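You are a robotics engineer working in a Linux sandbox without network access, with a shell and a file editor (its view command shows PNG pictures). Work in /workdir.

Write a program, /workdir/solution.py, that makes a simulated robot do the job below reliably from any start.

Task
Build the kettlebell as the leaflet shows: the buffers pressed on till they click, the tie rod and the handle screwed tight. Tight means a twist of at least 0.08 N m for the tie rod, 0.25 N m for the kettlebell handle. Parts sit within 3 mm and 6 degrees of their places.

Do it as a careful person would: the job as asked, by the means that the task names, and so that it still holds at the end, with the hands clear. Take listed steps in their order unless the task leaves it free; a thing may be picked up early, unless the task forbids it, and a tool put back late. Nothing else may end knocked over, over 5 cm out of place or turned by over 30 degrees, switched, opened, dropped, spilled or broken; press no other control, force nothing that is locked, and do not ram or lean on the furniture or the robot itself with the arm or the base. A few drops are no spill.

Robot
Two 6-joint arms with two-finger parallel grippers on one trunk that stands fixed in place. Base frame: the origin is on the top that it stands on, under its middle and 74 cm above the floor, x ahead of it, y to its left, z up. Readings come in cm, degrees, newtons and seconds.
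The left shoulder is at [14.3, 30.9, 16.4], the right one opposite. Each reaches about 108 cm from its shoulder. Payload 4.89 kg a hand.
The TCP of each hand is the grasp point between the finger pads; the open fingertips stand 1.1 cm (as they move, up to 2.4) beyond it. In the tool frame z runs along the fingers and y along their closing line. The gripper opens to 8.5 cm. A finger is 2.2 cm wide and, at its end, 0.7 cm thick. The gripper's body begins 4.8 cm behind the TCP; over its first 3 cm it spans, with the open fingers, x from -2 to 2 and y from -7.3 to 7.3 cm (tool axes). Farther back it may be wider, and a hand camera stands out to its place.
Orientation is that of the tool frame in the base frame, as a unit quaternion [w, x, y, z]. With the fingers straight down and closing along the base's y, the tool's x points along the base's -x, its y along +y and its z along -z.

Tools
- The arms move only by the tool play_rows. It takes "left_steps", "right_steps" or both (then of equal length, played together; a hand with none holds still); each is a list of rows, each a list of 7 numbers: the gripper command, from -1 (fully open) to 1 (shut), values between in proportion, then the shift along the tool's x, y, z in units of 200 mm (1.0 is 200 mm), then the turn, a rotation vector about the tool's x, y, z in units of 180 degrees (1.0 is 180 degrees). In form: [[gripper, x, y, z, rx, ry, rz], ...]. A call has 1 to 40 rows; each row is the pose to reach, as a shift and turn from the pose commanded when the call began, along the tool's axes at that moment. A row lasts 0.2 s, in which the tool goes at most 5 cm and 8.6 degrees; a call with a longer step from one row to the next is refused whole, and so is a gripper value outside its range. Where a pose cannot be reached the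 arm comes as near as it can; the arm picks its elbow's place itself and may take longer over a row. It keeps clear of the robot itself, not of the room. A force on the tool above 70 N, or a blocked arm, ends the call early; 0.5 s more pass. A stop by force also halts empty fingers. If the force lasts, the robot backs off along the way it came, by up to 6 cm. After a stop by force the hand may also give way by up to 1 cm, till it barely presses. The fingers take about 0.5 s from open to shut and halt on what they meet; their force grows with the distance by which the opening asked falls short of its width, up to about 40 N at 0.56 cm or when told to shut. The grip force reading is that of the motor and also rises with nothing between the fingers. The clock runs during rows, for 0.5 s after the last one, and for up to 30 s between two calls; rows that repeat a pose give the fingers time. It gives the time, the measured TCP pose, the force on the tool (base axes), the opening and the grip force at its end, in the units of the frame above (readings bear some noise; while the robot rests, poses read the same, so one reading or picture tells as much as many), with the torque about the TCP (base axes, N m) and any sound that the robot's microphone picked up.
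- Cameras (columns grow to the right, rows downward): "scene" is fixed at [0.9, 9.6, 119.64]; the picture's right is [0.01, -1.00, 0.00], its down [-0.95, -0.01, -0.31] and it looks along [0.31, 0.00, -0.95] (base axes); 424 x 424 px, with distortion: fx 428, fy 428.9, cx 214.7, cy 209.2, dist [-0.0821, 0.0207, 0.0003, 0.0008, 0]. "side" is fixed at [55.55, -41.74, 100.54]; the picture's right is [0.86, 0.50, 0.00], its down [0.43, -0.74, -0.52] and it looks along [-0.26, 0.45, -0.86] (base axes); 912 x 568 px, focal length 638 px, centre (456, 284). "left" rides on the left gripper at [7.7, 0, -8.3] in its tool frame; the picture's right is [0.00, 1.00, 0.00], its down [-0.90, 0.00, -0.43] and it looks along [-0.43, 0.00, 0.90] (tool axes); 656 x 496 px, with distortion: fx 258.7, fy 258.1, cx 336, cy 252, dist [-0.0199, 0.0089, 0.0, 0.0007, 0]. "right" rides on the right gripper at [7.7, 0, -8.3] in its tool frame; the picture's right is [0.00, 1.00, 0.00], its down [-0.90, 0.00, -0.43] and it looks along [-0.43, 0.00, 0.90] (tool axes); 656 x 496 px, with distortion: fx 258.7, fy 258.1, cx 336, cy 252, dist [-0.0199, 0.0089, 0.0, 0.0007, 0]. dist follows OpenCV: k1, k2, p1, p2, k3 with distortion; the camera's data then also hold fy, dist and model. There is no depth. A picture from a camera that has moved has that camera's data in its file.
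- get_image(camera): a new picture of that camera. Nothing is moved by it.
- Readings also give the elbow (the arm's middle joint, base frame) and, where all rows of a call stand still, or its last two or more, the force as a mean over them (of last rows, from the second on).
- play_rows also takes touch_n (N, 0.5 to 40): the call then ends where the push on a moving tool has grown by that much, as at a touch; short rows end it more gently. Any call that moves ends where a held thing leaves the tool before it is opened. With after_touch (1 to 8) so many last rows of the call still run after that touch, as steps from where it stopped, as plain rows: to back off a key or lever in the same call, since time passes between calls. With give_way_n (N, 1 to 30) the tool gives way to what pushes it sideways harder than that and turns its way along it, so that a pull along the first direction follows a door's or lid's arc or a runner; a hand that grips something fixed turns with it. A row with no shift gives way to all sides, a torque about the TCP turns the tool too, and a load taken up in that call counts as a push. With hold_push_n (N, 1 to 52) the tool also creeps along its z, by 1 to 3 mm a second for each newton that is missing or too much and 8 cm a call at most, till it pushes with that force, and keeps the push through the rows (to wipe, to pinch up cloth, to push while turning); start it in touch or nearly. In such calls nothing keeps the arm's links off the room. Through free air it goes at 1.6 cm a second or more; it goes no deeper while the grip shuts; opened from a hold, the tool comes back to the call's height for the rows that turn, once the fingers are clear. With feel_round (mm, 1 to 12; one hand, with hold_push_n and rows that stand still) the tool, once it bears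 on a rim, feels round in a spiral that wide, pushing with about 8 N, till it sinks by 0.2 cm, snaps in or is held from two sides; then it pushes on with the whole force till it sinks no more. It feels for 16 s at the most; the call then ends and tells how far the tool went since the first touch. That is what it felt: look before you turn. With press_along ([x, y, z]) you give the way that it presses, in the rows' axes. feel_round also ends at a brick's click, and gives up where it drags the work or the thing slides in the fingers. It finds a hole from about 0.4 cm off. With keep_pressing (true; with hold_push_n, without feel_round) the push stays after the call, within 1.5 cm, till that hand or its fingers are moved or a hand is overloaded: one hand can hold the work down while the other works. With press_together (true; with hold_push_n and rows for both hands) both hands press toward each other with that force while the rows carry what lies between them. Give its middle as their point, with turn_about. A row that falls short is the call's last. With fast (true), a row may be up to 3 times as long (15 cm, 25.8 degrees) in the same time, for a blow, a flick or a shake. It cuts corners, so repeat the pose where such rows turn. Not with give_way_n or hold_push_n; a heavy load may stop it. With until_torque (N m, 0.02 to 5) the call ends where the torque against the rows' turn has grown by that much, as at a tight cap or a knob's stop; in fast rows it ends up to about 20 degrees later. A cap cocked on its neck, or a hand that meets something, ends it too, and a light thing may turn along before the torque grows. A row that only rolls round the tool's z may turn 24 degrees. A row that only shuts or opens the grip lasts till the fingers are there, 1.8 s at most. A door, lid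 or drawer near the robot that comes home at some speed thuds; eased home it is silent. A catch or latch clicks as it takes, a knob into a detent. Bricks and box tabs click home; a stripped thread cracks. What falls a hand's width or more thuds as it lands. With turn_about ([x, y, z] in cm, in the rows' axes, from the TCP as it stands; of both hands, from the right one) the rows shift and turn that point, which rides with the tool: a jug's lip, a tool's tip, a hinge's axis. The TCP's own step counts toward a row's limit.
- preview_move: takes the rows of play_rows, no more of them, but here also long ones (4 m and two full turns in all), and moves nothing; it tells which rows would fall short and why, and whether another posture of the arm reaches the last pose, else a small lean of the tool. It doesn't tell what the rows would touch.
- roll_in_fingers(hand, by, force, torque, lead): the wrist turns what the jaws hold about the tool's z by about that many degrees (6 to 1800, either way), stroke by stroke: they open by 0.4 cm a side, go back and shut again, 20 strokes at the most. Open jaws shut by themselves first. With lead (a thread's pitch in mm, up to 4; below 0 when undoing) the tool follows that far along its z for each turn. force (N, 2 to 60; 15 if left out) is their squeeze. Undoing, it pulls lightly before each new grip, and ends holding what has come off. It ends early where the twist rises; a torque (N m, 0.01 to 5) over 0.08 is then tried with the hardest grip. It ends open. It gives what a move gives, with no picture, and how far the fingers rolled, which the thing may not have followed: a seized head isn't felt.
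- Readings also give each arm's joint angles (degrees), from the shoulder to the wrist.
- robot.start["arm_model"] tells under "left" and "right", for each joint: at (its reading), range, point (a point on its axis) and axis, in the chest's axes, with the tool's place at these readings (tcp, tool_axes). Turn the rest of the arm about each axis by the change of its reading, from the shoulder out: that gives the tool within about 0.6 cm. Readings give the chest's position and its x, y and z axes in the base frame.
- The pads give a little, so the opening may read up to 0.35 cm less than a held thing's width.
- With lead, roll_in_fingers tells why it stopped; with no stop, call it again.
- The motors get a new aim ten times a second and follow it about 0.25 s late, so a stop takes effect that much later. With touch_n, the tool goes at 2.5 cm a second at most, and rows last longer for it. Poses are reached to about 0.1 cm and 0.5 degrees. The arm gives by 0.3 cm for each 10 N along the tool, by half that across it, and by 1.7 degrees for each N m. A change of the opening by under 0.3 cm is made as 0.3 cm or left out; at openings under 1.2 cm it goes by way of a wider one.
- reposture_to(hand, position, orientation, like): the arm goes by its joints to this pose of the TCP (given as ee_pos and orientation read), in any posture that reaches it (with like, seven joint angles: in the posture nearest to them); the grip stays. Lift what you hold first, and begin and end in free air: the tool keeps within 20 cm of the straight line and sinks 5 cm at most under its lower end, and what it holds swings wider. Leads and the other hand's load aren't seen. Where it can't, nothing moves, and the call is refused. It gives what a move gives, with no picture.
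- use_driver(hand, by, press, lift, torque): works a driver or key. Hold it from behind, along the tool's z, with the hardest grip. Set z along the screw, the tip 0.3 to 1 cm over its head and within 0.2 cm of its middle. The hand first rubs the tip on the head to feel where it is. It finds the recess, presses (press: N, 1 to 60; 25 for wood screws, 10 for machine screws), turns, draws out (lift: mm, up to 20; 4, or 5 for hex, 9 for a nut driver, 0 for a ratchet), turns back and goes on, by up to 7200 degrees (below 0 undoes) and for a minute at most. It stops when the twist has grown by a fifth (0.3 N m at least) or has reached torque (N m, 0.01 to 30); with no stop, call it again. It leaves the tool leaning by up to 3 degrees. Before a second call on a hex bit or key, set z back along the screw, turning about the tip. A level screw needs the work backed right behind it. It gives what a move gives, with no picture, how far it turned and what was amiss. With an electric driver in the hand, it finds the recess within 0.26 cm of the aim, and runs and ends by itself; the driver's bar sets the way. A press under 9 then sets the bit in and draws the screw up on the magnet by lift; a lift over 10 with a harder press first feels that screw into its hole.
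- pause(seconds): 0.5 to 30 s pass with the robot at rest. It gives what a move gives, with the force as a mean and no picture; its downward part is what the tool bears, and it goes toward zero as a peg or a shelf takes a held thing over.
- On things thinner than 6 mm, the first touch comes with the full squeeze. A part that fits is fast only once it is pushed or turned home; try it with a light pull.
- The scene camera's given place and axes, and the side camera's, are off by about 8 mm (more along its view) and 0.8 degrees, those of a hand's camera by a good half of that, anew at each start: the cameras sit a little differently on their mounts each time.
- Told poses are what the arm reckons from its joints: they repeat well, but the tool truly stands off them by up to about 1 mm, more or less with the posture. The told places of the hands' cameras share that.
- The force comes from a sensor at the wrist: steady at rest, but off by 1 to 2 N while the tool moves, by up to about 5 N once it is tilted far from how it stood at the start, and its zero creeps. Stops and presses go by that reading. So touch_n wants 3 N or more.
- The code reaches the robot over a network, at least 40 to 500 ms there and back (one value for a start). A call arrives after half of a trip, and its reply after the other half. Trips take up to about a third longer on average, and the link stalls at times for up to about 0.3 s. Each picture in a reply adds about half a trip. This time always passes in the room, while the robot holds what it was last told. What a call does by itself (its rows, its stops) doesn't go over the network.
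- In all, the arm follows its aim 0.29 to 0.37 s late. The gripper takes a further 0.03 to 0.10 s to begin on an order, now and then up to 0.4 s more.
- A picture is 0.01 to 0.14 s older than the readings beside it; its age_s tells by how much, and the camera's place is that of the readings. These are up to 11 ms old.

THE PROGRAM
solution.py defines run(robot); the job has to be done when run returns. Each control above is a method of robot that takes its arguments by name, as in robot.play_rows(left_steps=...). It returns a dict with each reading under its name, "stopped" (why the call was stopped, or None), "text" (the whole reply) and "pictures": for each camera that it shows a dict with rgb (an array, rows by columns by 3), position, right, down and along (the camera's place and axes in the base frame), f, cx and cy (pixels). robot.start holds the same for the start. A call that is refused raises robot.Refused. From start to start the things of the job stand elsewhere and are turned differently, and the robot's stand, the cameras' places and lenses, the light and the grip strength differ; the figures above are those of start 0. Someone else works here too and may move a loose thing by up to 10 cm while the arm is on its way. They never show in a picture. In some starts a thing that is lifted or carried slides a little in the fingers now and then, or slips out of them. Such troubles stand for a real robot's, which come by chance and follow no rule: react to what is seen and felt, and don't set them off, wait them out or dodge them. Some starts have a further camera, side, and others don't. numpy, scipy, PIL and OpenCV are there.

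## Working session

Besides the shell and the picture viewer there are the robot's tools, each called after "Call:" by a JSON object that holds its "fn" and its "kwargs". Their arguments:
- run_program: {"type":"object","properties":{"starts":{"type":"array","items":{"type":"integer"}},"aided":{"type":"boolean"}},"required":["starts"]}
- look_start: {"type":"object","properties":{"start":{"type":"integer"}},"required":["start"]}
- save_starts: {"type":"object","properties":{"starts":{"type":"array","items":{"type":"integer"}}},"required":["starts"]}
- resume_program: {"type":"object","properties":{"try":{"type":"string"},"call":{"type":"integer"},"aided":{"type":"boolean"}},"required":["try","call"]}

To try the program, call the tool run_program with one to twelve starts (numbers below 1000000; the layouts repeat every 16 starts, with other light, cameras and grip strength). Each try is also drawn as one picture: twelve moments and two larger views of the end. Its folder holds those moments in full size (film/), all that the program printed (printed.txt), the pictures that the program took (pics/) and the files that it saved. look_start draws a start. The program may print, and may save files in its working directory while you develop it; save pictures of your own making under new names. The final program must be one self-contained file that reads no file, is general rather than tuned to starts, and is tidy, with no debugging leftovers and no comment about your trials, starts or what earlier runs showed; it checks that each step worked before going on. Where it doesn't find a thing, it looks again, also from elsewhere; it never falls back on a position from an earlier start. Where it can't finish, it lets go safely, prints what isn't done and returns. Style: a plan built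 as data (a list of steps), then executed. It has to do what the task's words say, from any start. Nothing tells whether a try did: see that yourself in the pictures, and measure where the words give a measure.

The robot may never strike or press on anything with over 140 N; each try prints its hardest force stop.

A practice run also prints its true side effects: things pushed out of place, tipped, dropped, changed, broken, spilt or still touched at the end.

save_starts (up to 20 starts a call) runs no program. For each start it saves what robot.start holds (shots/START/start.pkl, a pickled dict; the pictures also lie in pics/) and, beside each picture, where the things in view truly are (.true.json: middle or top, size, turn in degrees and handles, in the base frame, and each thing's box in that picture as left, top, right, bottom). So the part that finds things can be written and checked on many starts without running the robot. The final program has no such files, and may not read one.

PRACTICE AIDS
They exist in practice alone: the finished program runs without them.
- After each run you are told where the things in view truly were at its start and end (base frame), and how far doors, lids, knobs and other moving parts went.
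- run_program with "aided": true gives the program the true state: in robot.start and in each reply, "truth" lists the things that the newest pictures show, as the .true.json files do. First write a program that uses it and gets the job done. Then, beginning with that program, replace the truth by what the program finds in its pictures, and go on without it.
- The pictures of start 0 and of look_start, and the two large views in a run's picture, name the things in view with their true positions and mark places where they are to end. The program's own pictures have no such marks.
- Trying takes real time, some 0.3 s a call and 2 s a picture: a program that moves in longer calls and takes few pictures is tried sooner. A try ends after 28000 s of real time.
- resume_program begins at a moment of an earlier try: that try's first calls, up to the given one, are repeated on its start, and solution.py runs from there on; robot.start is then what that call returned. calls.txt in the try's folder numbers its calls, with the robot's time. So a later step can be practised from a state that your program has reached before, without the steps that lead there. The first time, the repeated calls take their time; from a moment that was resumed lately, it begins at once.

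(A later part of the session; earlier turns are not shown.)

```bash
cd /workdir && ls && wc -l src/*.py && cat mk.sh && cat src/p1.py
```

```text
dev
mk.sh
pics
runs
shots
solution.py
src
start0
  262 src/p1.py
  476 src/p2.py
  274 src/p3.py
  807 src/p4.py
 1819 total
#!/bin/bash
cd /workdir
cat src/p1.py src/p2.py src/p3.py src/p4.py "$@" > solution.py
python3 -c "import ast;ast.parse(open('solution.py').read())"
"""Builds the kettlebell of the leaflet with two arms and their hand cameras.

Lengths are in cm, angles in degrees, forces in N and torques in N m; places
are in the robot's base frame. A part's own frame has its origin in the middle
of its foot and its z along its axis. The job itself is PLAN, at the end.
"""
import copy
import itertools
import math
from dataclasses import dataclass, replace

import cv2
import numpy as np
from scipy import ndimage
from scipy.spatial.distance import cdist
from scipy.spatial.transform import Rotation

HANDS = ("left", "right")
OTHER = {"left": "right", "right": "left"}
X, Y, Z = np.eye(3)


class Setback(Exception):
    """An attempt failed in a way that allows another one; a place tells where to look again."""

    def __init__(self, reason, place=None):
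        super().__init__(reason)
        self.place = place


class NoWay(Setback):
    """A pose was not reached, for want of a free path."""


class Stuck(Exception):
    """The job cannot go on."""


# ---------------------------------------------------------------- geometry

def turn(vector):
    """The matrix of a rotation vector."""
    return Rotation.from_rotvec(np.radians(vector)).as_matrix()


def turn_vector(matrix):
    return np.degrees(Rotation.from_matrix(matrix).as_rotvec())


def about(axis, angles):
    """The matrices of turns about axis 0, 1 or 2, for any array of angles."""
    a = np.radians(angles)
    i, j = (axis + 1) % 3, (axis + 2) % 3
    m = np.zeros(np.shape(a) + (3, 3))
    m[..., axis, axis] = 1
    m[..., i, i] = m[..., j, j] = np.cos(a)
    m[..., j, i], m[..., i, j] = np.sin(a), -np.sin(a)
    return m


def dot(a, b):
    return np.einsum("...i,...i", a, b)


def length(v):
    return np.sqrt(dot(v, v))


def unit(v):
    return v / (length(v)[..., None] + 1e-9)


def heading(angle):
    """Level unit vectors at these angles from the x axis."""
    return about(2, angle)[..., 0]


def bearing(v):
    return math.degrees(math.atan2(v[1], v[0]))


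def wrap(angle, period=360):
    return (angle + period / 2) % period - period / 2


class Pose:
    """A place p and an orientation R; `@` chains poses or maps points."""

    def __init__(self, p=(0, 0, 0), R=np.eye(3)):
        self.p, self.R = np.array(p, float), R

    def __matmul__(self, other):
        if isinstance(other, Pose):
            return Pose(self @ other.p, self.R @ other.R)
        return np.asarray(other) @ self.R.T + self.p

    def inverse(self):
        return Pose(-self.p @ self.R, self.R.T)

    def shifted(self, by):
        return Pose(self.p + by, self.R)

    def raised(self, by):
        return self.shifted(by * Z)

    def toward(self, other, share):
        spin = turn_vector(self.R.T @ other.R)
        return Pose(self.p + share * (other.p - self.p), self.R @ turn(share * spin))

    def gap(self, other):
        """The distance and the angle to another pose."""
        return length(self.p - other.p), length(turn_vector(self.R.T @ other.R))

    @property
    def yaw(self):
        return bearing(self.R[:, 0])

    @property
    def lean(self):
        """The angle of its z axis from straight up."""
        return math.degrees(math.acos(np.clip(self.R[2, 2], -1, 1)))


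def upright(p, yaw=0):
    return Pose(p, about(2, yaw))


def downward(p, yaw=0, tilt=0):
    """A tool pose with the fingers down; a tilt swings them toward the camera's side."""
    return Pose(p, about(2, yaw) @ np.diag([-1., 1, -1]) @ about(1, tilt))


# ---------------------------------------------------------------- the arms

SHOULDER = np.array([6, -42, 16.4])  # of the right arm; the left one is its mirror image
UPPER_ARM, FOREARM, WRIST_SIDE, WRIST_AHEAD, WRIST_TO_TCP = 42.5, 39.2, 13.4, 10, 24.2
TOOL_AT_ZERO = np.array([[-1., 0, 0], [0, 0, 1], [0, 1, 0]])
MIRROR = {"left": np.array([1., -1, 1]), "right": np.ones(3)}
JOINT_RANGE = np.array([[-165, -90, 10, -60, 15, -170], [165, 108, 157.5, 268, 165, 170]])
FULL_OPENING = 8.5


def joints_for(hand, pose):
    """The joint angles that reach a tool pose with the elbow up, or None."""
    m = MIRROR[hand]
    R = pose.R * np.outer(m, m)
    wrist = pose.p * m - WRIST_TO_TCP * R[:, 2] - SHOULDER
    reach = math.hypot(wrist[0], wrist[1])
    if reach < WRIST_SIDE + 2:
        return None
    q1 = bearing(wrist) - math.degrees(math.asin(WRIST_SIDE / reach))
    R = about(2, -q1) @ R
    q5 = math.degrees(math.acos(np.clip(R[1, 2], -1, 1)))
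    pitch = math.atan2(-R[0, 2], -R[2, 2])
    out = math.sqrt(reach ** 2 - WRIST_SIDE ** 2) - WRIST_AHEAD * math.cos(pitch)
    up = wrist[2] + WRIST_AHEAD * math.sin(pitch)
    bend = (out ** 2 + up ** 2 - UPPER_ARM ** 2 - FOREARM ** 2) / (2 * UPPER_ARM * FOREARM)
    if abs(bend) > 1:
        return None
    q3 = math.acos(bend)
    q2 = math.atan2(out, up) - math.atan2(FOREARM * math.sin(q3), UPPER_ARM + FOREARM * bend)
    q4 = wrap(math.degrees(q2 + q3 - pitch) - 104) + 104
    roll = (about(1, math.degrees(pitch)) @ about(0, -q5)).T @ R @ TOOL_AT_ZERO.T
    q6 = math.degrees(math.atan2(roll[0, 2], roll[0, 0]))
    q = np.array([q1, math.degrees(q2), math.degrees(q3), q4, q5, q6])
    return q if np.all((q > JOINT_RANGE[0]) & (q < JOINT_RANGE[1])) else None


def link_frames(hand, q):
    """Places (n, 5, 3) and axes (n, 5, 3, 3) of the four links and the tool, for n postures."""
    q = np.atleast_2d(q)
    A = about(2, q[:, 0])
    B = A @ about(1, q[:, 1])
    C = B @ about(1, q[:, 2])
    D = C @ about(1, -q[:, 3])
    E = D @ about(0, -q[:, 4]) @ about(1, q[:, 5]) @ TOOL_AT_ZERO
    shoulder = np.tile(SHOULDER, (len(q), 1))
    elbow = shoulder + UPPER_ARM * B[..., 2]
    wrist = elbow + FOREARM * C[..., 2] + WRIST_SIDE * A[..., 1]
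    tcp = wrist + WRIST_AHEAD * D[..., 0] + WRIST_TO_TCP * E[..., 2]
    m = MIRROR[hand]
    return (np.stack([shoulder, shoulder, elbow, wrist, tcp], 1) * m,
            np.stack([A, B, C, D, E * m], 1) * m[:, None])


def tool_poses(hand, q):
    places, axes = link_frames(hand, q)
    return [Pose(p, R) for p, R in zip(places[:, 4], axes[:, 4])]


def fingertip(opening):
    """How far the fingertips stand beyond the TCP."""
    return math.sqrt(5.715 ** 2 - (opening / 2 - 0.49) ** 2) - 3.29


# ---------------------------------------------------------------- collision model

def beads(*rods):
    """Balls (x, y, z, radius) strung along each rod (one end, other end, radius)."""
    balls = []
    for a, b, r in rods:
        count = math.ceil(length(np.subtract(a, b)) / r) + 1
        balls += [[*p, r] for p in np.linspace(a, b, count)]
    return np.array(balls)


LINKS = (
    beads(((0, 0, -16), (0, 0, -13), 7.7), ((0, 0, -9), (0, 0, 2.5), 6.5)),
    beads(((0, 7, 0), (0, 16, 0), 6.5), ((0, 13.8, 6), (0, 13.8, 37), 5.2),
          ((0, 1, 42.5), (0, 16, 42.5), 6.5)),
    beads(((0, 0.7, 6), (0, 0.7, 35), 4.3), ((0, -1.5, 39.2), (0, 9, 39.2), 4.6)),
    beads(((-2, 0, 0), (6, 0, 0), 4.6)),
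)
COLUMN, _, FOREARM_END, WRIST = np.cumsum([len(link) for link in LINKS])
NO_BALLS = np.zeros((0, 4))
PALM = beads(((0, 0, -26.5), (0, 0, -9.5), 4.5),
             ((8, -1.2, -9.8), (8, 1.2, -9.8), 2.4), ((5, 0, -12), (5, 0, -12), 2.6),
             ((-5.5, -1.5, -10), (-5.5, 1.5, -10), 3))
MAST = beads(((0, 0, 0), (0, 0, 3), 5.3), ((-12, -1.2, 8.5), (5.5, -1.2, 8.5), 2.7),
             ((-12, 1.2, 8.5), (5.5, 1.2, 8.5), 2.7), ((0, 0, 11), (-15, 0, 70), 3.2),
             ((-15, 0, 72), (-6, 0, 92), 6), ((0, -5, 100), (0, 5, 100), 13))


def finger_balls(opening):
    """The balls of both fingers in the tool frame, down to the pads' lowest edges."""
    tip, y = fingertip(opening), opening / 2
    rods = [((x, y + 0.3, tip - 0.5), (x, y + 0.3, tip - 1.5), 0.55) for x in (-0.7, 0, 0.7)]
    rods += [((x, y + 0.5, tip - 2.3), (x, y + 0.7, tip - 3.2), 0.85) for x in (-0.5, 0.5)]
    rods += [((0, y + 1.2, tip - 4.9), (0, 4.5 + 0.125 * opening, -6.6), 1.9)]
    one = beads(*rods)
    return np.vstack([one, one * [1, -1, 1, 1]])


def arm_balls(hand, q, on_tool):
    """The balls (n, m, 4) of an arm's links and of what rides on its tool, for n postures."""
    places, axes = link_frames(hand, q)
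    groups = []
    for k, balls in enumerate((*LINKS, on_tool)):
        centres = places[:, None, k] + balls[:, :3] @ axes[:, k].transpose(0, 2, 1)
        groups.append(np.dstack([centres, np.broadcast_to(balls[:, 3], centres.shape[:2])]))
    return np.concatenate(groups, axis=1).astype(np.float32)


def ball_gaps(a, b):
    """For each set of balls in a (n, m, 4), its least gap to the balls b (k, 4)."""
    flat = a.reshape(-1, 4)
    gaps = (cdist(flat[:, :3], b[:, :3]) - b[:, 3]).min(axis=1, initial=99) - flat[:, 3]
    return gaps.reshape(a.shape[:2]).min(axis=1)


@dataclass
class Room:
    """The bench, given by the corner of its two walls, which may lie farther left by the doubt."""
    corner: tuple = (65, 54)
    doubt: float = 18

    def gaps(self, balls):
        """For each set of balls, its gaps to the leaflet, both walls and the bench on the right."""
        x, y, z, r = np.moveaxis(balls - [*self.corner, 0, 0], -1, 0)
        leaflet = np.max([0.86 * (-20.6 - x) + 0.51 * z, z - 26.5, -81 - y, y + 39 - self.doubt], axis=0)
        clutter = np.max([x + 56, y + 125 - self.doubt, z - 32], axis=0)
        return (np.array([leaflet, -x, -y, clutter]) - r).min(axis=-1).T
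```

```bash
cd /workdir && cat src/p2.py
```

```text
# ---------------------------------------------------------------- the parts
# An outline maps places of an eye (..., 1, 3) to points on a part's contours,
# their tangents, and whether they face the eye; all in the part's own frame.

SEAT_RING = 4.1
SEATS = SEAT_RING * heading(np.arange(0, 360, 60))


def edge(points, tangents, face, wall, graze=0.07):
    """A sharp edge between a face and a wall; left out where the wall shows as a mere sliver."""
    def outline(eye):
        ray = unit(eye - points)
        to_face, to_wall = dot(ray, face), dot(ray, wall)
        return points + 0 * ray, tangents + 0 * ray, (to_face * to_wall < 0) | (to_wall > graze)
    return outline


def rim(radius, z, face=1, wall=1, count=None, graze=0.07):
    """The edge of a face that looks up (1) or down (-1), at an outer (1) or inner (-1) wall."""
    out = heading(np.linspace(0, 360, count or round(14 + 7 * radius), endpoint=False))
    return edge(radius * out + z * Z, np.cross(Z, out), face * Z, wall * out, graze)


def hexagon(radius, z, face=1, wall=1):
    """The same for the rounded hexagon that runs at this distance round the six seats."""
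    angles, shares = [-15, 0, 15] + [30] * 7, np.r_[0, 0, 0, np.linspace(0, 1, 7)][:, None]
    out = np.vstack([heading(np.add(angles, 60 * k)) for k in range(6)])
    spine = np.vstack([SEATS[k - 1] + shares * (SEATS[k] - SEATS[k - 1]) for k in (1, 2, 3, 4, 5, 0)])
    return edge(spine + radius * out + z * Z, np.cross(Z, out), face * Z, wall * out)


def streak(a, b, count):
    """A straight line that shows from all sides."""
    return edge(np.linspace(a, b, count), unit(np.subtract(b, a)), Z, -Z)


def bar(points, radius):
    """Both silhouettes of a round bar along these points."""
    tangents = np.tile(unit(np.gradient(points, axis=0)), (2, 1))
    sides = np.repeat([[1], [-1]], len(points), axis=0)
    points = np.tile(points, (2, 1))

    def outline(eye):
        ray = eye - points
        ray = ray - tangents * dot(ray, tangents)[..., None]
        sine = (radius / length(ray)[..., None]).clip(max=1)
        out = sine * unit(ray) + sides * np.sqrt(1 - sine ** 2) * np.cross(tangents, unit(ray))
        return points + radius * out, tangents + 0 * ray, sine[..., 0] < 0.8
    return outline


def barrel(radius, low, high, count):
    return bar(np.linspace(low * Z, high * Z, count), radius)


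def dome(radius, centre, low, high):
    """The silhouette of a ball, between two heights."""
    cosines, sines, _ = heading(np.arange(0, 360, 4)).T[..., None]

    def outline(eye):
        ray = eye - centre * Z
        sine = (radius / length(ray)[..., None]).clip(max=1)
        u = unit(np.cross(ray, X))
        v = np.cross(unit(ray), u)
        out = sine * unit(ray) + np.sqrt(1 - sine ** 2) * (cosines * u + sines * v)
        points = centre * Z + radius * out
        return points, cosines * v - sines * u, (points[..., 2] > low) & (points[..., 2] < high)
    return outline


def screened(z, clear, inner):
    """What shows of an outline past the plane at height z. The test `clear` is given the eye's
    height over that plane and the radius at which each line of sight crosses it."""
    def outline(eye):
        points, tangents, seen = inner(eye)
        crossing = points + (eye - points) * (z - points[..., 2:]) / (eye[..., 2:] - points[..., 2:])
        return points, tangents, seen & clear(eye[..., 2] - z, length(crossing[..., :2]))
    return outline


def moved(inner, by):
    def outline(eye):
        points, tangents, seen = inner(eye - by)
        return points + by, tangents, seen
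    return outline


def joined(*outlines):
    def outline(eye):
        points, tangents, seen = zip(*(part(eye) for part in outlines))
        return np.concatenate(points, -2), np.concatenate(tangents, -2), np.concatenate(seen, -1)
    return outline


def handle_loop(count):
    """The middle line of the handle's bar, a trapezium with round corners, from boss to boss."""
    slant = 12.44
    corners = (((3.53, 0, 3.74), 2.06, -90, -slant), ((3.21, 0, 6.74), 3.01, -slant, 90))
    half = np.vstack([(2.6, 0, 1.68), *(centre + radius * heading(np.linspace(a, b, 12))[:, [0, 2, 1]]
                                        for centre, radius, a, b in corners)])
    line = np.vstack([half, half[::-1] * [-1, 1, 1]])
    run = np.r_[0, np.cumsum(length(np.diff(line, axis=0)))]
    return np.transpose([np.interp(np.linspace(0, run[-1], count), run, c) for c in line.T])


def red(r, g, b, white):
    return r > 1.6 * np.maximum(g, b) + 5


def yellow(r, g, b, white):
    return (g > 1.3 * b + 3) & (r > 0.95 * g) & (r < 1.5 * g)


def blue(r, g, b, white):
    return (b > 1.7 * r + 5) & (b > 1.3 * g)


def dark(r, g, b, white):
    return np.maximum(r, b) < 0.55 * white


def any_colour(r, g, b, white):
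    return g >= 0


def grey(r, g, b, white):
    return (np.abs(r - b) < 0.25 * g) & (g > 0.25 * white)


@dataclass(eq=False)
class Kind:
    name: str
    outline: object
    tint: object          # tells the pixels that have its colour
    core: np.ndarray      # points inside it
    body: np.ndarray      # balls that cover it
    radius: float         # it stays within this of its z axis
    rests: tuple          # how it can rest, best first, each with the turn that brings it round
    telltale: object = None   # the outline that tells its two ends apart
    sheen: object = None      # lines across which its brightness changes, which show best when it lies

    @property
    def middle(self):
        return self.core.mean(axis=0)

    @property
    def flip(self):
        """The move that swaps its ends."""
        return Pose(2 * self.middle, about(0, 180))

    def shines(self, pose):
        return self.sheen is not None and 45 < pose.lean < 135


@dataclass(eq=False)
class Thing:
    """A part; its pose is in the frame of the robot, the tool that holds it or the base it is in."""
    kind: Kind
    pose: Pose

    @property
    def middle(self):
        return self.pose @ self.kind.middle

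    @property
    def balls(self):
        return placed(self.kind.body, self.pose)


def placed(balls, pose):
    return np.c_[pose @ balls[:, :3], balls[:, 3]]


def lying(pitch, z):
    return Pose(z * Z, about(0, pitch))


def girdle(radius, z, size, count):
    return np.c_[radius * heading(np.arange(count) * 360 / count) + z * Z, np.full(count, size)]


HOLE = rim(1.77, 2.8, wall=-1, count=18)
TUBE_TOP = joined(rim(1.285, 5.6), rim(0.83, 5.6, wall=-1))
WEIGHT_TOP = joined(rim(1.68, 6.85), rim(0.57, 7.42, count=12))
BUFFER_TOP = rim(1.155, 1.14, count=30, graze=1)
BOWL = joined(rim(8.18, 6.6, graze=0.35), dome(8.18, 6.6, 1, 6.6), rim(7.66, 6.6, wall=-1))
SOCKET = screened(6.6, lambda over, radius: radius < 7.5,
                  joined(hexagon(2.17, 4.4, wall=-1), rim(0.5, 2.4, wall=-1)))
PIN = screened(6.85, lambda over, radius: (over > 0) | (radius > 1.8),
               joined(barrel(0.57, 7, 7.3, 3), rim(0.57, 7.42, count=16, graze=1)))
PIN_HOLE = screened(-2, lambda over, radius: over < 0, rim(0.55, 0, face=-1, wall=-1))
ROD_TIP = joined(barrel(0.475, 14.0, 15.6, 6), rim(0.345, 15.93))
BENCH = joined(streak((0, -118.5, 0), (-80, -118.5, 0), 30), streak((0, -118.5, 0), (0, 0, 0), 40),
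               streak((0, 0, 0), (-80, 0, 0), 30), streak((-80, -118.5, 0), (-80, 0, 0), 30),
               streak((-20.6, -80.8, 0), (-20.6, -39, 0), 20))

BASE = Kind(
    "base",
    joined(BOWL, SOCKET),
    dark, girdle(5.5, 5, 0, 8)[:, :3], np.vstack([girdle(7.45, 5.85, 0.95, 40), girdle(5.6, 3.4, 2, 16)]),
    8.2, ((Pose(), 60),))
CARRIER = Kind(
    "carrier",
    joined(hexagon(2.09, 2.8), hexagon(2.05, 0, face=-1), TUBE_TOP, *(moved(HOLE, seat) for seat in SEATS)),
    yellow, girdle(1.9, 2.5, 0, 6)[:, :3],
    np.vstack([girdle(4.6, 1.5, 1.9, 12), beads(((0, 0, 1.5), (0, 0, 4.5), 1.5))]), 6.2, ((Pose(), 60),))
WEIGHT = Kind(
    "weight",
    joined(WEIGHT_TOP, barrel(1.69, 0.6, 6.4, 9), rim(1.67, 0.03, face=-1)),
    grey, np.array([2 * Z, 4.88 * Z]), beads(((0, 0, 1.5), (0, 0, 5.8), 1.85)), 1.7,
    ((Pose(), 0), (lying(90, 1.69), 180)), PIN,
    joined(*(barrel(radius, 0.9, 6, 6) for radius in (0.3, 0.75, 1.2))))
BUFFER = Kind(
    "buffer",
    joined(BUFFER_TOP, rim(1.16, 0.05, face=-1, count=30, graze=1), barrel(1.19, 0.4, 0.8, 2)),
    red, np.array([0.59 * Z]), girdle(0.5, 0.6, 0.8, 5), 1.2,
    ((Pose(), 0), (lying(90, 1.19), 180)), PIN_HOLE)
ROD = Kind(
    "tie rod",
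    joined(barrel(0.75, 2.5, 12.3, 22), rim(0.75, 1.27, face=-1, count=30), ROD_TIP),
    yellow, np.array([5.5 * Z, 8.4 * Z]), beads(((0, 0, 0.7), (0, 0, 15.2), 0.85)), 0.75,
    ((Pose(), 0), (lying(90, 0.75), 180)), ROD_TIP)
SHELL = Kind(
    "shell",
    joined(dome(8.14, 0.74, 1.0, 8.0), rim(2.167, 9.85), rim(0.54, 9.85, wall=-1)),
    blue, girdle(4.5, 5, 0, 6)[:, :3],
    np.vstack([girdle(4.3, 3.2, 3.8, 8), [[0, 0, 5, 4], [0, 0, 8, 2.6]]]), 8.2, ((Pose(), 0),))
HANDLE = Kind(
    "handle",
    joined(bar(handle_loop(56), 1.277), barrel(2.03, 0.2, 0.4, 2), rim(2.03, 0, face=-1), rim(2.03, 2.96)),
    dark, handle_loop(12), np.vstack([np.c_[handle_loop(24), np.full(24, 1.4)], [0, 0, 1.5, 2.3]]), 8.1,
    ((lying(96.4, 2.4), 360),))


# ---------------------------------------------------------------- seeing

def grain(image):
    """How sure an edge is near each pixel, as a vector at twice its normal's angle."""
    image = cv2.GaussianBlur(image, (0, 0), 0.7)
    gx, gy = (cv2.Sobel(image, -1, *order, scale=1 / 8) for order in ((1, 0), (0, 1)))
    xx, yy, xy = dot(gx, gx), dot(gy, gy), dot(gx, gy)
    return cv2.GaussianBlur(np.dstack([xx - yy, 2 * xy]) / (xx + yy + 4)[..., None], (0, 0), 1.3)


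class View:
    """A picture of a hand camera, with the tools' poses and a coarse depth map of what hides things."""
    CELL = 4

    def __init__(self, picture, hand, tools, mounts):
        self.hand, self.tools, self.mounts = hand, tools, mounts
        self.image = cv2.GaussianBlur(picture["rgb"].astype(np.float32), (0, 0), 0.6)
        self.grain = grain(self.image)
        self.focus = np.array([picture["f"], picture.get("fy", picture["f"])])
        self.centre = np.array([picture["cx"], picture["cy"]])
        self.lens = np.array(picture.get("dist", np.zeros(5)))
        self.size = np.array(self.image.shape[1::-1])
        self.white = np.percentile(self.image[::8, ::8, 1], 85)
        cells = np.mgrid[:self.size[1] // self.CELL + 1, :self.size[0] // self.CELL + 1][::-1]
        flat = ((np.dstack(cells) + 0.5) * self.CELL - self.centre) / self.focus
        self.rays = unit(np.dstack([flat, np.ones(flat.shape[:2])])).astype(np.float32)
        self.depth = np.full(flat.shape[:2], np.inf)

    def behind(self, balls):
        """The same view, with whatever lies behind these balls counted as hidden."""
        centres, radii = self.camera.inverse() @ balls[:, :3], balls[:, 3]
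        ahead = centres[:, 2] > np.maximum(radii, 0.5 * length(centres) - radii)
        along = self.rays @ centres[ahead].T.astype(np.float32)
        hit = along > np.sqrt(dot(centres, centres)[ahead] - radii[ahead] ** 2)
        view = copy.copy(self)
        view.depth = np.minimum(self.depth, np.where(hit, along, np.inf).min(axis=-1, initial=np.inf))
        return view

    @property
    def camera(self):
        return self.tools[self.hand] @ self.mounts[self.hand]

    def project(self, points):
        """Pixels of points in the camera's frame, and whether they are in plain view."""
        flat = (points[..., :2] / points[..., 2:].clip(1)).clip(-3, 3)
        x, y, square = flat[..., :1], flat[..., 1:], dot(flat, flat)[..., None]
        k1, k2, p1, p2, k3 = self.lens
        flat = flat * (1 + square * (k1 + square * (k2 + square * k3)) + 2 * p1 * y + 2 * p2 * x)
        pixels = (flat + square * [p2, p1]) * self.focus + self.centre
        inside = np.all((pixels > 4) & (pixels < self.size - 5), axis=-1) & (points[..., 2] > 1)
        return pixels, inside & (self.pick(self.depth, pixels / self.CELL - 0.5) > length(points))

    @staticmethod
    def pick(image, pixels):
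        column, row = np.moveaxis(np.rint(pixels).astype(int), -1, 0)
        return image[row.clip(0, image.shape[0] - 1), column.clip(0, image.shape[1] - 1)]

    def trace(self, outline, pose, camera=None):
        """Pixels, normals and visibility of an outline; the pose may have many places."""
        camera = camera or self.camera
        eye = ((camera.p - pose.p) @ pose.R)[..., None, :]
        points, tangents, seen = outline(eye)
        R = pose.R.T @ camera.R
        points, tangents = (points - eye) @ R, tangents @ R
        pixels, clear = self.project(points)
        along = tangents[..., :2] * points[..., 2:] - points[..., :2] * tangents[..., 2:]
        return pixels, unit(along)[..., ::-1] * [1, -1], seen & clear

    def tinted(self, tint):
        return tint(*np.moveaxis(self.image, -1, 0), self.white)

    def edges(self, pixels, normals, span):
        """Offsets along the normals to the best edges within a span, and whether there is one."""
        offsets = np.arange(-span - 1.5, span + 1.6, 0.25)
        line = pixels[:, None] + offsets[:, None] * normals[:, None]
        side = normals[:, None, ::-1] * [1, -1]
        profile = sum(cv2.remap(self.image, (line + k * side).astype(np.float32), None, cv2.INTER_LINEAR,
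                                borderMode=cv2.BORDER_REPLICATE) for k in (-1, 0, 1)) / 3
        slope = 4 * length(ndimage.gaussian_filter1d(profile, 2, axis=1, order=1))
        before, here, after = slope[:, 5:-7], slope[:, 6:-6], slope[:, 7:-5]
        merit = here * ((here > before) & (here >= after)) / (1 + (1.5 * offsets[6:-6] / span) ** 2)
        best = np.arange(len(pixels)), merit.argmax(axis=1)
        shift = (after - before)[best] / np.maximum((2 * here - before - after)[best], 1e-6) / 8
        return offsets[6:-6][best[1]] + shift.clip(-0.2, 0.2), (merit[best] > 0) & (here[best] > 2)


def nudged(pose, x):
    """A pose shifted by x[:3] and turned by x[3:], about its own origin."""
    return Pose(pose.p + x[:3], turn(x[3:6]) @ pose.R)


def adjust(views, trace, spread, spans):
    """Finds the numbers x, each 0 give or take its spread, for which trace(view, x) lies on
    the pictures' edges. Also gives, for each view, the points seen and those on an edge."""
    spread = np.array(spread, float)
    x, steps = np.zeros(len(spread)), np.diag(spread)[spread > 0]
    for span in spans:
        misses, slopes, counts = [], [], []
        for view in views:
            pixels, normals, seen = trace(view, x)
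            offsets, found = view.edges(pixels, normals, span)
            use = seen & found
            misses.append(offsets[use])
            slopes.append(np.transpose([1e3 * dot(trace(view, x + step / 1e3)[0] - pixels, normals)[use]
                                        for step in steps]))
            counts.append((seen.sum(), (use & (np.abs(offsets) < 0.8)).sum()))
        miss, slope = np.concatenate(misses), np.vstack(slopes)
        scaled, move = x[spread > 0] / spread[spread > 0], np.zeros(len(steps))
        for _ in range(10):
            weighted = slope.T / (0.3 + (span / 5) ** 2) / (1 + ((miss - slope @ move) * 5 / span) ** 2)
            move = np.linalg.solve(weighted @ slope + np.eye(len(steps)), weighted @ miss - scaled)
        x = x + move @ steps
    return x, np.array(counts)


def support(counts):
    """The share of an outline's points that lie on edges; few points count for less."""
    seen, matched = counts.sum(axis=0)
    return matched / (seen + 8)


def fit(views, outline, pose, spread, spans=(5, 3, 2, 1.5)):
    """The pose near a guess that puts an outline on the pictures' edges, and its support."""
    x, counts = adjust(views, lambda view, x: view.trace(outline, nudged(pose, x)), spread, spans)
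    return nudged(pose, x), support(counts)


def right_way_round(views, kind, pose):
    """The pose as it is, or with the part's ends swapped where its telltale shows so."""
    def evidence(candidate):
        _, counts = adjust(views, lambda view, x: view.trace(kind.telltale, nudged(candidate, x)),
                           (0.05, 0.05, 0, 0, 0, 0), (2, 1.5))
        return counts[:, 1].sum() - 0.6 * counts[:, 0].sum()

    if kind.telltale is None or (pose.lean < 10 and kind is not BUFFER):
        return pose
    swapped = pose @ kind.flip
    return swapped if evidence(swapped) > evidence(pose) + 1 else pose


def likeness(views, outline, middle, places, R):
    """How well an outline, at each of many places, runs along edges."""
    total, count = np.zeros((2, len(places)))
    for view in views:
        shown = np.flatnonzero(view.project(view.camera.inverse() @ (places + R @ middle))[1])
        for some in np.array_split(shown, len(shown) // 2000 + 1):
            pixels, normals, seen = view.trace(outline, Pose(places[some], R))
            nx, ny = np.moveaxis(normals, -1, 0)
            cosine, sine = np.moveaxis(view.pick(view.grain, pixels), -1, 0)
            total[some] += dot(cosine * (nx * nx - ny * ny) + sine * 2 * nx * ny, seen)
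            count[some] += seen.sum(axis=-1)
    return total / (count + 20)


def table_grid(low, high, cell):
    return np.dstack(np.meshgrid(*map(np.arange, low, high, (cell, cell)), 0, indexing="ij"))


def settle(views, kind, guess, spread, thorough):
    """The best pose near a guess, and how sure that is; if thorough, from many starts round it."""
    starts = [0 * Z, *(0.7 * heading(np.arange(0, 360, 60))), *(1.3 * heading(np.arange(30, 390, 30)))]
    best = guess, 0
    for start in starts if thorough else starts[:1]:
        pose, sure = fit(views, kind.outline, guess.shifted(start), spread)
        if kind.shines(pose):
            sure *= min(1, 2.2 * likeness(views, kind.sheen, kind.middle, pose.p[None], pose.R)[0])
        best = max(best, (pose, sure), key=lambda found: found[1])
        if sure > 0.65 or best[1] < 0.12:
            break
    return best


def guesses(views, kind, rest, period, low, high):
    """Rough poses in which a kind may rest between two corners, each after its score.
    Its colour narrows down the places and turns; among these its outline decides."""
    cell, margin = 0.5, 20
    grid = table_grid(np.subtract(low, margin * cell), np.add(high, margin * cell), cell)
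    grid = grid + (rest @ kind.middle) * Z
    hits, looks = np.zeros((2, *grid.shape[:2]))
    for view in views:
        pixels, seen = view.project(view.camera.inverse() @ grid)
        hits += seen & view.pick(view.tinted(kind.tint), pixels)
        looks += seen
    hull = hits / (looks + 0.1)
    if kind.tint is dark:
        hull += 0.25 - ndimage.uniform_filter(hull, 61).clip(0.25)
    outline = joined(kind.outline, kind.sheen) if kind.shines(rest) else kind.outline
    places = grid[margin:-margin, margin:-margin]
    best, turns = np.zeros((2, *places.shape[:2]))
    for yaw in np.arange(0, max(period, 1), 7.5 if kind.radius > 2 or kind is ROD else 15):
        R = about(2, yaw) @ rest.R
        cells = np.rint((kind.core - kind.middle) @ R[:2].T / cell).astype(int) + margin
        gate = np.mean([hull[i:i + len(best), j:j + best.shape[1]] for i, j in cells], axis=0) > 0.7
        score = np.zeros(best.shape)
        score[gate] = likeness(views, outline, kind.middle, places[gate] - R @ kind.middle, R)
        turns[score > best], best = yaw, np.maximum(best, score)
    for peak in map(tuple, np.argwhere((best > 0.08) & (best == ndimage.maximum_filter(best, 7)))):
        R = about(2, turns[peak]) @ rest.R
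        yield best[peak], Pose(places[peak] - R @ kind.middle, R)


def leading(scored, count):
    return [pose for _, pose in sorted(scored, key=lambda each: -each[0])[:count]]


def search(views, kind, low, high, tries, rests=slice(None)):
    """Poses of a kind on the table, in some or all of its rests, each with how sure it is."""
    return [settle(views, kind, guess, (1, 1, 0, 0, 0, 8 * bool(period)), kind.shines(guess))
            for rest, period in kind.rests[rests]
            for guess in leading(guesses(views, kind, rest, period, low, high), tries)]


def search_aloft(views, kind, low, high, pitches, possible):
    """The same for a part that has fallen on other things, and so may be at any height and pitch."""
    kind, found = replace(kind, tint=any_colour) if kind is WEIGHT else kind, []
    for pitch in pitches:
        R, period = about(0, pitch), 360 if pitch % 90 else 180 if pitch else kind.rests[0][1]
        scored = [(score, guess) for z in np.arange(2, 12, 1.2 if pitch else 0.6)
                  for score, guess in guesses(views, kind, Pose(z * Z - R @ kind.middle, R), period, low, high)
                  if possible(Thing(kind, guess))]
        found += [settle(views, kind, guess, (1, 1, 1, 10, 10, 8 * bool(period)), bool(pitch))
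                  for guess in leading(scored, 4)]
    return found


def bench_corner(views):
    places = table_grid((56, 46), (82, 80), 0.5).reshape(-1, 3)
    score = likeness(views, BENCH, np.array([-40, -60, 0]), places, np.eye(3))
    return places[score.argmax(), :2] if score.max() > 0.25 else None


def calibrated(views, mount, outline, pose):
    """The mount of a camera, and the pose of an upright thing that it saw from many sides."""
    def trace(view, x):
        camera = view.tools[view.hand] @ nudged(mount, x[6:])
        return view.trace(outline, nudged(pose, x), camera=camera)

    spread = (1, 1, 0, 0, 0, 5, 0.5, 0.5, 0.5, 0.6, 0.6, 0.6)
    x, counts = adjust(views, trace, spread, (12, 8, 6, 4, 3, 2, 1.5, 1.5))
    return nudged(mount, x[6:]), nudged(pose, x), counts
```

```bash
cd /workdir && cat src/p3.py
```

```text
# ---------------------------------------------------------------- driving the arms

ROW_SHIFT, ROW_TURN, ROWS_PER_CALL = 4.5, 8.0, 20
POSE_NOISE = np.diag([0.04] * 3 + [math.radians(0.22)] * 3) ** 2


class Arms:
    """Plays poses as rows. Rows count from the commanded pose, which no reading tells,
    so a Kalman filter keeps track of it (the aim)."""

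    def __init__(self, robot):
        self.robot, self.reading = robot, robot.start
        self.aim, self.doubt = {}, {}
        self.grip = {hand: 1 - 2 * min(self.opening(hand) / FULL_OPENING, 1) for hand in HANDS}
        for hand in HANDS:
            self.reset_aim(hand)

    def pose(self, hand):
        w, *xyz = self.reading[hand + "_orientation"]
        return Pose(self.reading[hand + "_ee_pos"], Rotation.from_quat([*xyz, w]).as_matrix())

    def joints(self, hand):
        return np.delete(self.reading[hand + "_joint angles"], 2)

    def opening(self, hand):
        return self.reading[hand + "_width"]

    def force(self, hand):
        return np.array(self.reading[hand + "_force"])

    def torque(self, hand):
        return np.array(self.reading[hand + "_torque"])

    def heard(self, *words):
        lines = [line for line in self.reading["text"].splitlines() if line.startswith("heard")]
        return any(word in line for line in lines for word in words)

    def reset_aim(self, hand):
        self.aim[hand], self.doubt[hand] = self.pose(hand), 2 * POSE_NOISE

    def advance_aim(self, hand, target, free):
        carry = np.eye(6)
        carry[:3, 3:] = np.cross(np.eye(3), target.p - self.aim[hand].p).T
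        doubt = carry @ self.doubt[hand] @ carry.T + 0.02 * POSE_NOISE
        if free:
            seen = self.pose(hand)
            miss = np.r_[seen.p - target.p, np.radians(turn_vector(seen.R @ target.R.T))]
            gain = doubt @ np.linalg.inv(doubt + POSE_NOISE)
            fix, doubt = gain @ miss, doubt - gain @ doubt
            target = Pose(target.p + fix[:3], turn(np.degrees(fix[3:])) @ target.R)
        self.aim[hand], self.doubt[hand] = target, doubt

    def rows(self, hand, poses):
        steps = (self.aim[hand].inverse() @ pose for pose in poses)
        return {hand + "_steps": [[self.grip[hand], *np.r_[step.p / 20, turn_vector(step.R) / 180].tolist()]
                                  for step in steps]}

    def reaches(self, hand, poses):
        return not poses or "fall short" not in self.robot.preview_move(**self.rows(hand, poses))["text"]

    def play(self, hand, poses, free=True, **options):
        """One call; `free` says that the tool touches nothing. Returns why it stopped, or None."""
        self.reading = self.robot.play_rows(**self.rows(hand, poses), **options)
        start, stopped = self.aim[hand], self.reading["stopped"]
        if stopped and "left the tool" in stopped:
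            self.reset_aim(hand)
            raise Setback("the part slipped out of the fingers")
        distance, angle = self.pose(hand).gap(poses[-1])
        if stopped and "row's line" in stopped:
            way = poses[-1].p - start.p
            share = (self.pose(hand).p - start.p) @ way / max(way @ way, 1e-6)
            self.advance_aim(hand, start.toward(poses[-1], share), free=False)
        elif stopped or "hold_push_n" in options or "give_way_n" in options:
            self.reset_aim(hand)
        elif free and (distance > 0.8 or angle > 2.5):
            self.reset_aim(hand)
            raise NoWay("the arm fell short")
        else:
            self.advance_aim(hand, poses[-1], free)
        return stopped

    def follow(self, hand, poses, **options):
        calls = math.ceil(len(poses) / ROWS_PER_CALL)
        for k in range(calls):
            stopped = self.play(hand, poses[k * len(poses) // calls:(k + 1) * len(poses) // calls],
                                **options)
            if stopped:
                return stopped
        return None

    def line(self, hand, target, step=ROW_SHIFT, **options):
        distance, angle = self.aim[hand].gap(target)
        count = max(1, math.ceil(max(distance / step, angle / ROW_TURN)))
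        poses = [self.aim[hand].toward(target, k / count) for k in range(1, count + 1)]
        return self.follow(hand, poses + [target], **options)

    def move(self, hand, target, step=ROW_SHIFT, **options):
        """A line that has to be played to its end."""
        stopped = self.line(hand, target, step, **options)
        if stopped:
            raise Setback(stopped)

    def rise(self, hand, by):
        self.move(hand, self.aim[hand].raised(by), step=2.5)

    def jaws(self, hand, opening):
        """Opens the fingers to this width; 0 grips."""
        self.grip[hand] = 1 - 2 * opening / FULL_OPENING
        self.play(hand, [self.aim[hand]] * 2, free=False)


def joint_line(a, b, step=4):
    return np.linspace(a, b, max(2, math.ceil(np.abs(b - a).max() / step) + 1))


def refuges():
    """Postures in which an idle arm can wait, with its hand high."""
    shapes = ((-35, 115, 80), (-15, 95, 80), (5, 75, 80), (25, 55, 80), (0, 50, 50), (10, 25, 125))
    return np.array([[q1, q2, q3, q4, 90, 0] for q1 in range(-75, 91, 15) for q2, q3, q4 in shapes], float)


@dataclass
class Way:
    """Tool poses that are free to go through, how good that way is, and what it is for."""
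    hand: str
    poses: list
    merit: float
    purpose: object


def best_of(ways):
    return sorted(filter(None, ways), key=lambda way: -way.merit)[:40]


class Mover:
    """Finds and plays free paths, and has the other arm make way."""
    ARM_GAP, ROOM_GAP, THING_GAP, CLOSE_GAP, HIGH_FLOOR = 1.5, 1.0, 2.0, 0.4, 18.0

    def __init__(self, arms, obstacles):
        self.arms, self.obstacles = arms, obstacles
        self.room, self.floor = Room(), self.HIGH_FLOOR
        self.load = {hand: NO_BALLS for hand in HANDS}
        self.refuges = refuges()
        self.fixed = {hand: np.vstack([MAST, self.balls(OTHER[hand], np.zeros(6))[0, :COLUMN]])
                      for hand in HANDS}

    def balls(self, hand, q, opening=None):
        """An arm as it is now, or empty with this opening."""
        load = self.load[hand] if opening is None else NO_BALLS
        return arm_balls(hand, q, np.vstack([PALM, finger_balls(opening or self.arms.opening(hand)), load]))

    def standing(self, hand):
        return self.balls(hand, self.arms.joints(hand))[0]

    def slack(self, hand, q, opening=None, ignore=()):
        """For each posture, the spare room toward the robot, the room's bounds, the things and the
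        floor of travel. Given an opening, it is that of a hand at work close to things."""
        balls = self.balls(hand, q, opening)
        moving = balls[:, COLUMN:]
        own = balls[:, WRIST + 2:, None] - balls[:, None, :FOREARM_END - 5] * [1, 1, 1, -1]
        robot = np.minimum((length(own[..., :3]) - own[..., 3]).min(axis=(1, 2)),
                           ball_gaps(moving, self.fixed[hand]))
        things = ball_gaps(moving, self.obstacles(ignore)) - (self.CLOSE_GAP if opening else self.THING_GAP)
        height = (balls[..., 2] - balls[..., 3])[:, FOREARM_END:].min(axis=1)
        return np.c_[robot - self.ARM_GAP, self.room.gaps(moving) - self.ROOM_GAP, things,
                     20 * height if opening else height - self.floor]

    def way(self, hand, poses, opening=None, ignore=(), cost=0, purpose=None, snug=False):
        """The way through these poses, the better the roomier and nearer it is; None unless free.
        A snug way may all but graze the things."""
        postures = [joints_for(hand, pose) for pose in poses]
        if any(q is None for q in postures) or np.abs(np.diff(postures, axis=0)).max(initial=0) > 120:
            return None
        slack = self.slack(hand, np.array(postures), opening, ignore).min(axis=0)
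        slack[-2] += snug * (self.CLOSE_GAP - 0.1)
        trip = np.abs(postures[0] - self.arms.joints(hand))
        merit = slack.clip(max=2.5).sum() - trip.max() / 150 - trip[1] / 100 - cost
        return Way(hand, poses, merit, purpose) if slack.min() >= 0 else None

    def paths(self, hand, a, b):
        """Joint paths from a to b: straight, then over raised or drawn-in postures."""
        ends = tool_poses(hand, np.array([a, b]))
        yield joint_line(a, b)
        for rise in (3, 7, 12, 18, 26):
            top = max(end.p[2] for end in ends) + rise - 3
            vias = [joints_for(hand, end.raised(max(0, top - end.p[2]))) for end in ends]
            if all(via is not None for via in vias):
                middle = (vias[0] + vias[1]) / 2
                for bow in (0, 15, -15, 30, -30):
                    stops = [a, vias[0], middle + bow * np.array([0, 1, -1, 0, 0, 0]), vias[1], b]
                    yield np.vstack([joint_line(p, q)[:-1] for p, q in zip(stops, stops[1:])
                                     if np.abs(p - q).max() > 0.01] + [b])
        for via in self.refuges[np.argsort(np.abs(self.refuges - (a + b) / 2)[:, :3].sum(axis=1))]:
            via = np.r_[via[:5], (a[5] + b[5]) / 2]
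            yield np.vstack([joint_line(a, via)[:-1], joint_line(via, b)])

    def route(self, hand, goal, avoid=None):
        """A free joint path to the goal, or None. No part of it is tighter than its ends."""
        start = self.arms.joints(hand)
        ends = self.slack(hand, np.array([start, goal]))
        least = ends.min(axis=0).clip(max=0) - 0.3
        if ends[1, :-2].min() < -0.5:
            return None
        if avoid is not None and ball_gaps(self.balls(hand, goal), avoid)[0] < self.ARM_GAP:
            return None
        for path in self.paths(hand, start, goal):
            if np.any((path < JOINT_RANGE[0] - 3) | (path > JOINT_RANGE[1] + 3)):
                continue
            if np.all(self.slack(hand, path) >= least):
                gaps = [9] if avoid is None else ball_gaps(self.balls(hand, path), avoid)
                if min(gaps) >= min(self.ARM_GAP, gaps[0] - 0.3):
                    return path
        return None

    def hiding_places(self, hand, postures):
        """The postures of the other arm that keep out of these, nearest first."""
        other = OTHER[hand]
        here = self.arms.joints(other)
        swept = self.balls(hand, postures).reshape(-1, 4)
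        swept = swept[swept[:, 3] > 1]
        places = self.refuges[self.slack(other, self.refuges).min(axis=1) > 1]
        places[:, 5] = here[5]
        places = np.vstack([here, places[np.argsort(np.abs(places - here)[:, :4].sum(axis=1))]])
        balls = self.balls(other, places)
        gaps = ball_gaps(balls[:, COLUMN:][:, balls[0, COLUMN:, 3] > 1], swept)
        wanted = min(5, gaps.max() - 0.3)
        return places[gaps >= max(wanted, self.ARM_GAP)]

    def make_way(self, hand, postures):
        other = OTHER[hand]
        for place in self.hiding_places(hand, postures)[:6]:
            if np.allclose(place, self.arms.joints(other)):
                return
            path = self.route(other, place, avoid=self.standing(hand))
            if path is not None:
                return self.drive(other, path)
        raise NoWay("the other arm cannot make way")

    def drive(self, hand, path):
        fine = np.vstack([joint_line(p, q, 0.4)[1:] for p, q in zip(path, path[1:])])
        poses = tool_poses(hand, fine)
        rows, last = [], self.arms.aim[hand]
        for pose, after in zip(poses, poses[1:]):
            distance, angle = last.gap(after)
            if distance > ROW_SHIFT or angle > ROW_TURN:
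                rows.append(last := pose)
        stopped = self.arms.follow(hand, rows + [poses[-1]] * 2)
        if stopped:
            raise Setback(stopped)

    def travel(self, hand, target, then=(), past=False):
        """Takes the tool to a pose. The other arm makes way, for the poses in `then` too,
        unless it is to be passed where it stands."""
        postures = [joints_for(hand, pose) for pose in (target, *then)]
        avoid = self.standing(OTHER[hand]) if past else None
        path = None if any(q is None for q in postures) else self.route(hand, postures[0], avoid)
        if path is None:
            raise NoWay("there is no free way")
        if not past:
            self.make_way(hand, np.vstack([path[min(3, len(path) - 1)::2], *postures]))
        self.drive(hand, path)

    def enter(self, ways, past=False):
        """Travels to the start of the best way that can be got to, and returns that way or None."""
        for way in best_of(ways):
            try:
                self.travel(way.hand, way.poses[0], way.poses[1:], past)
                if self.arms.reaches(way.hand, way.poses[1:]):
                    return way
            except NoWay:
                continue
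        return None
```

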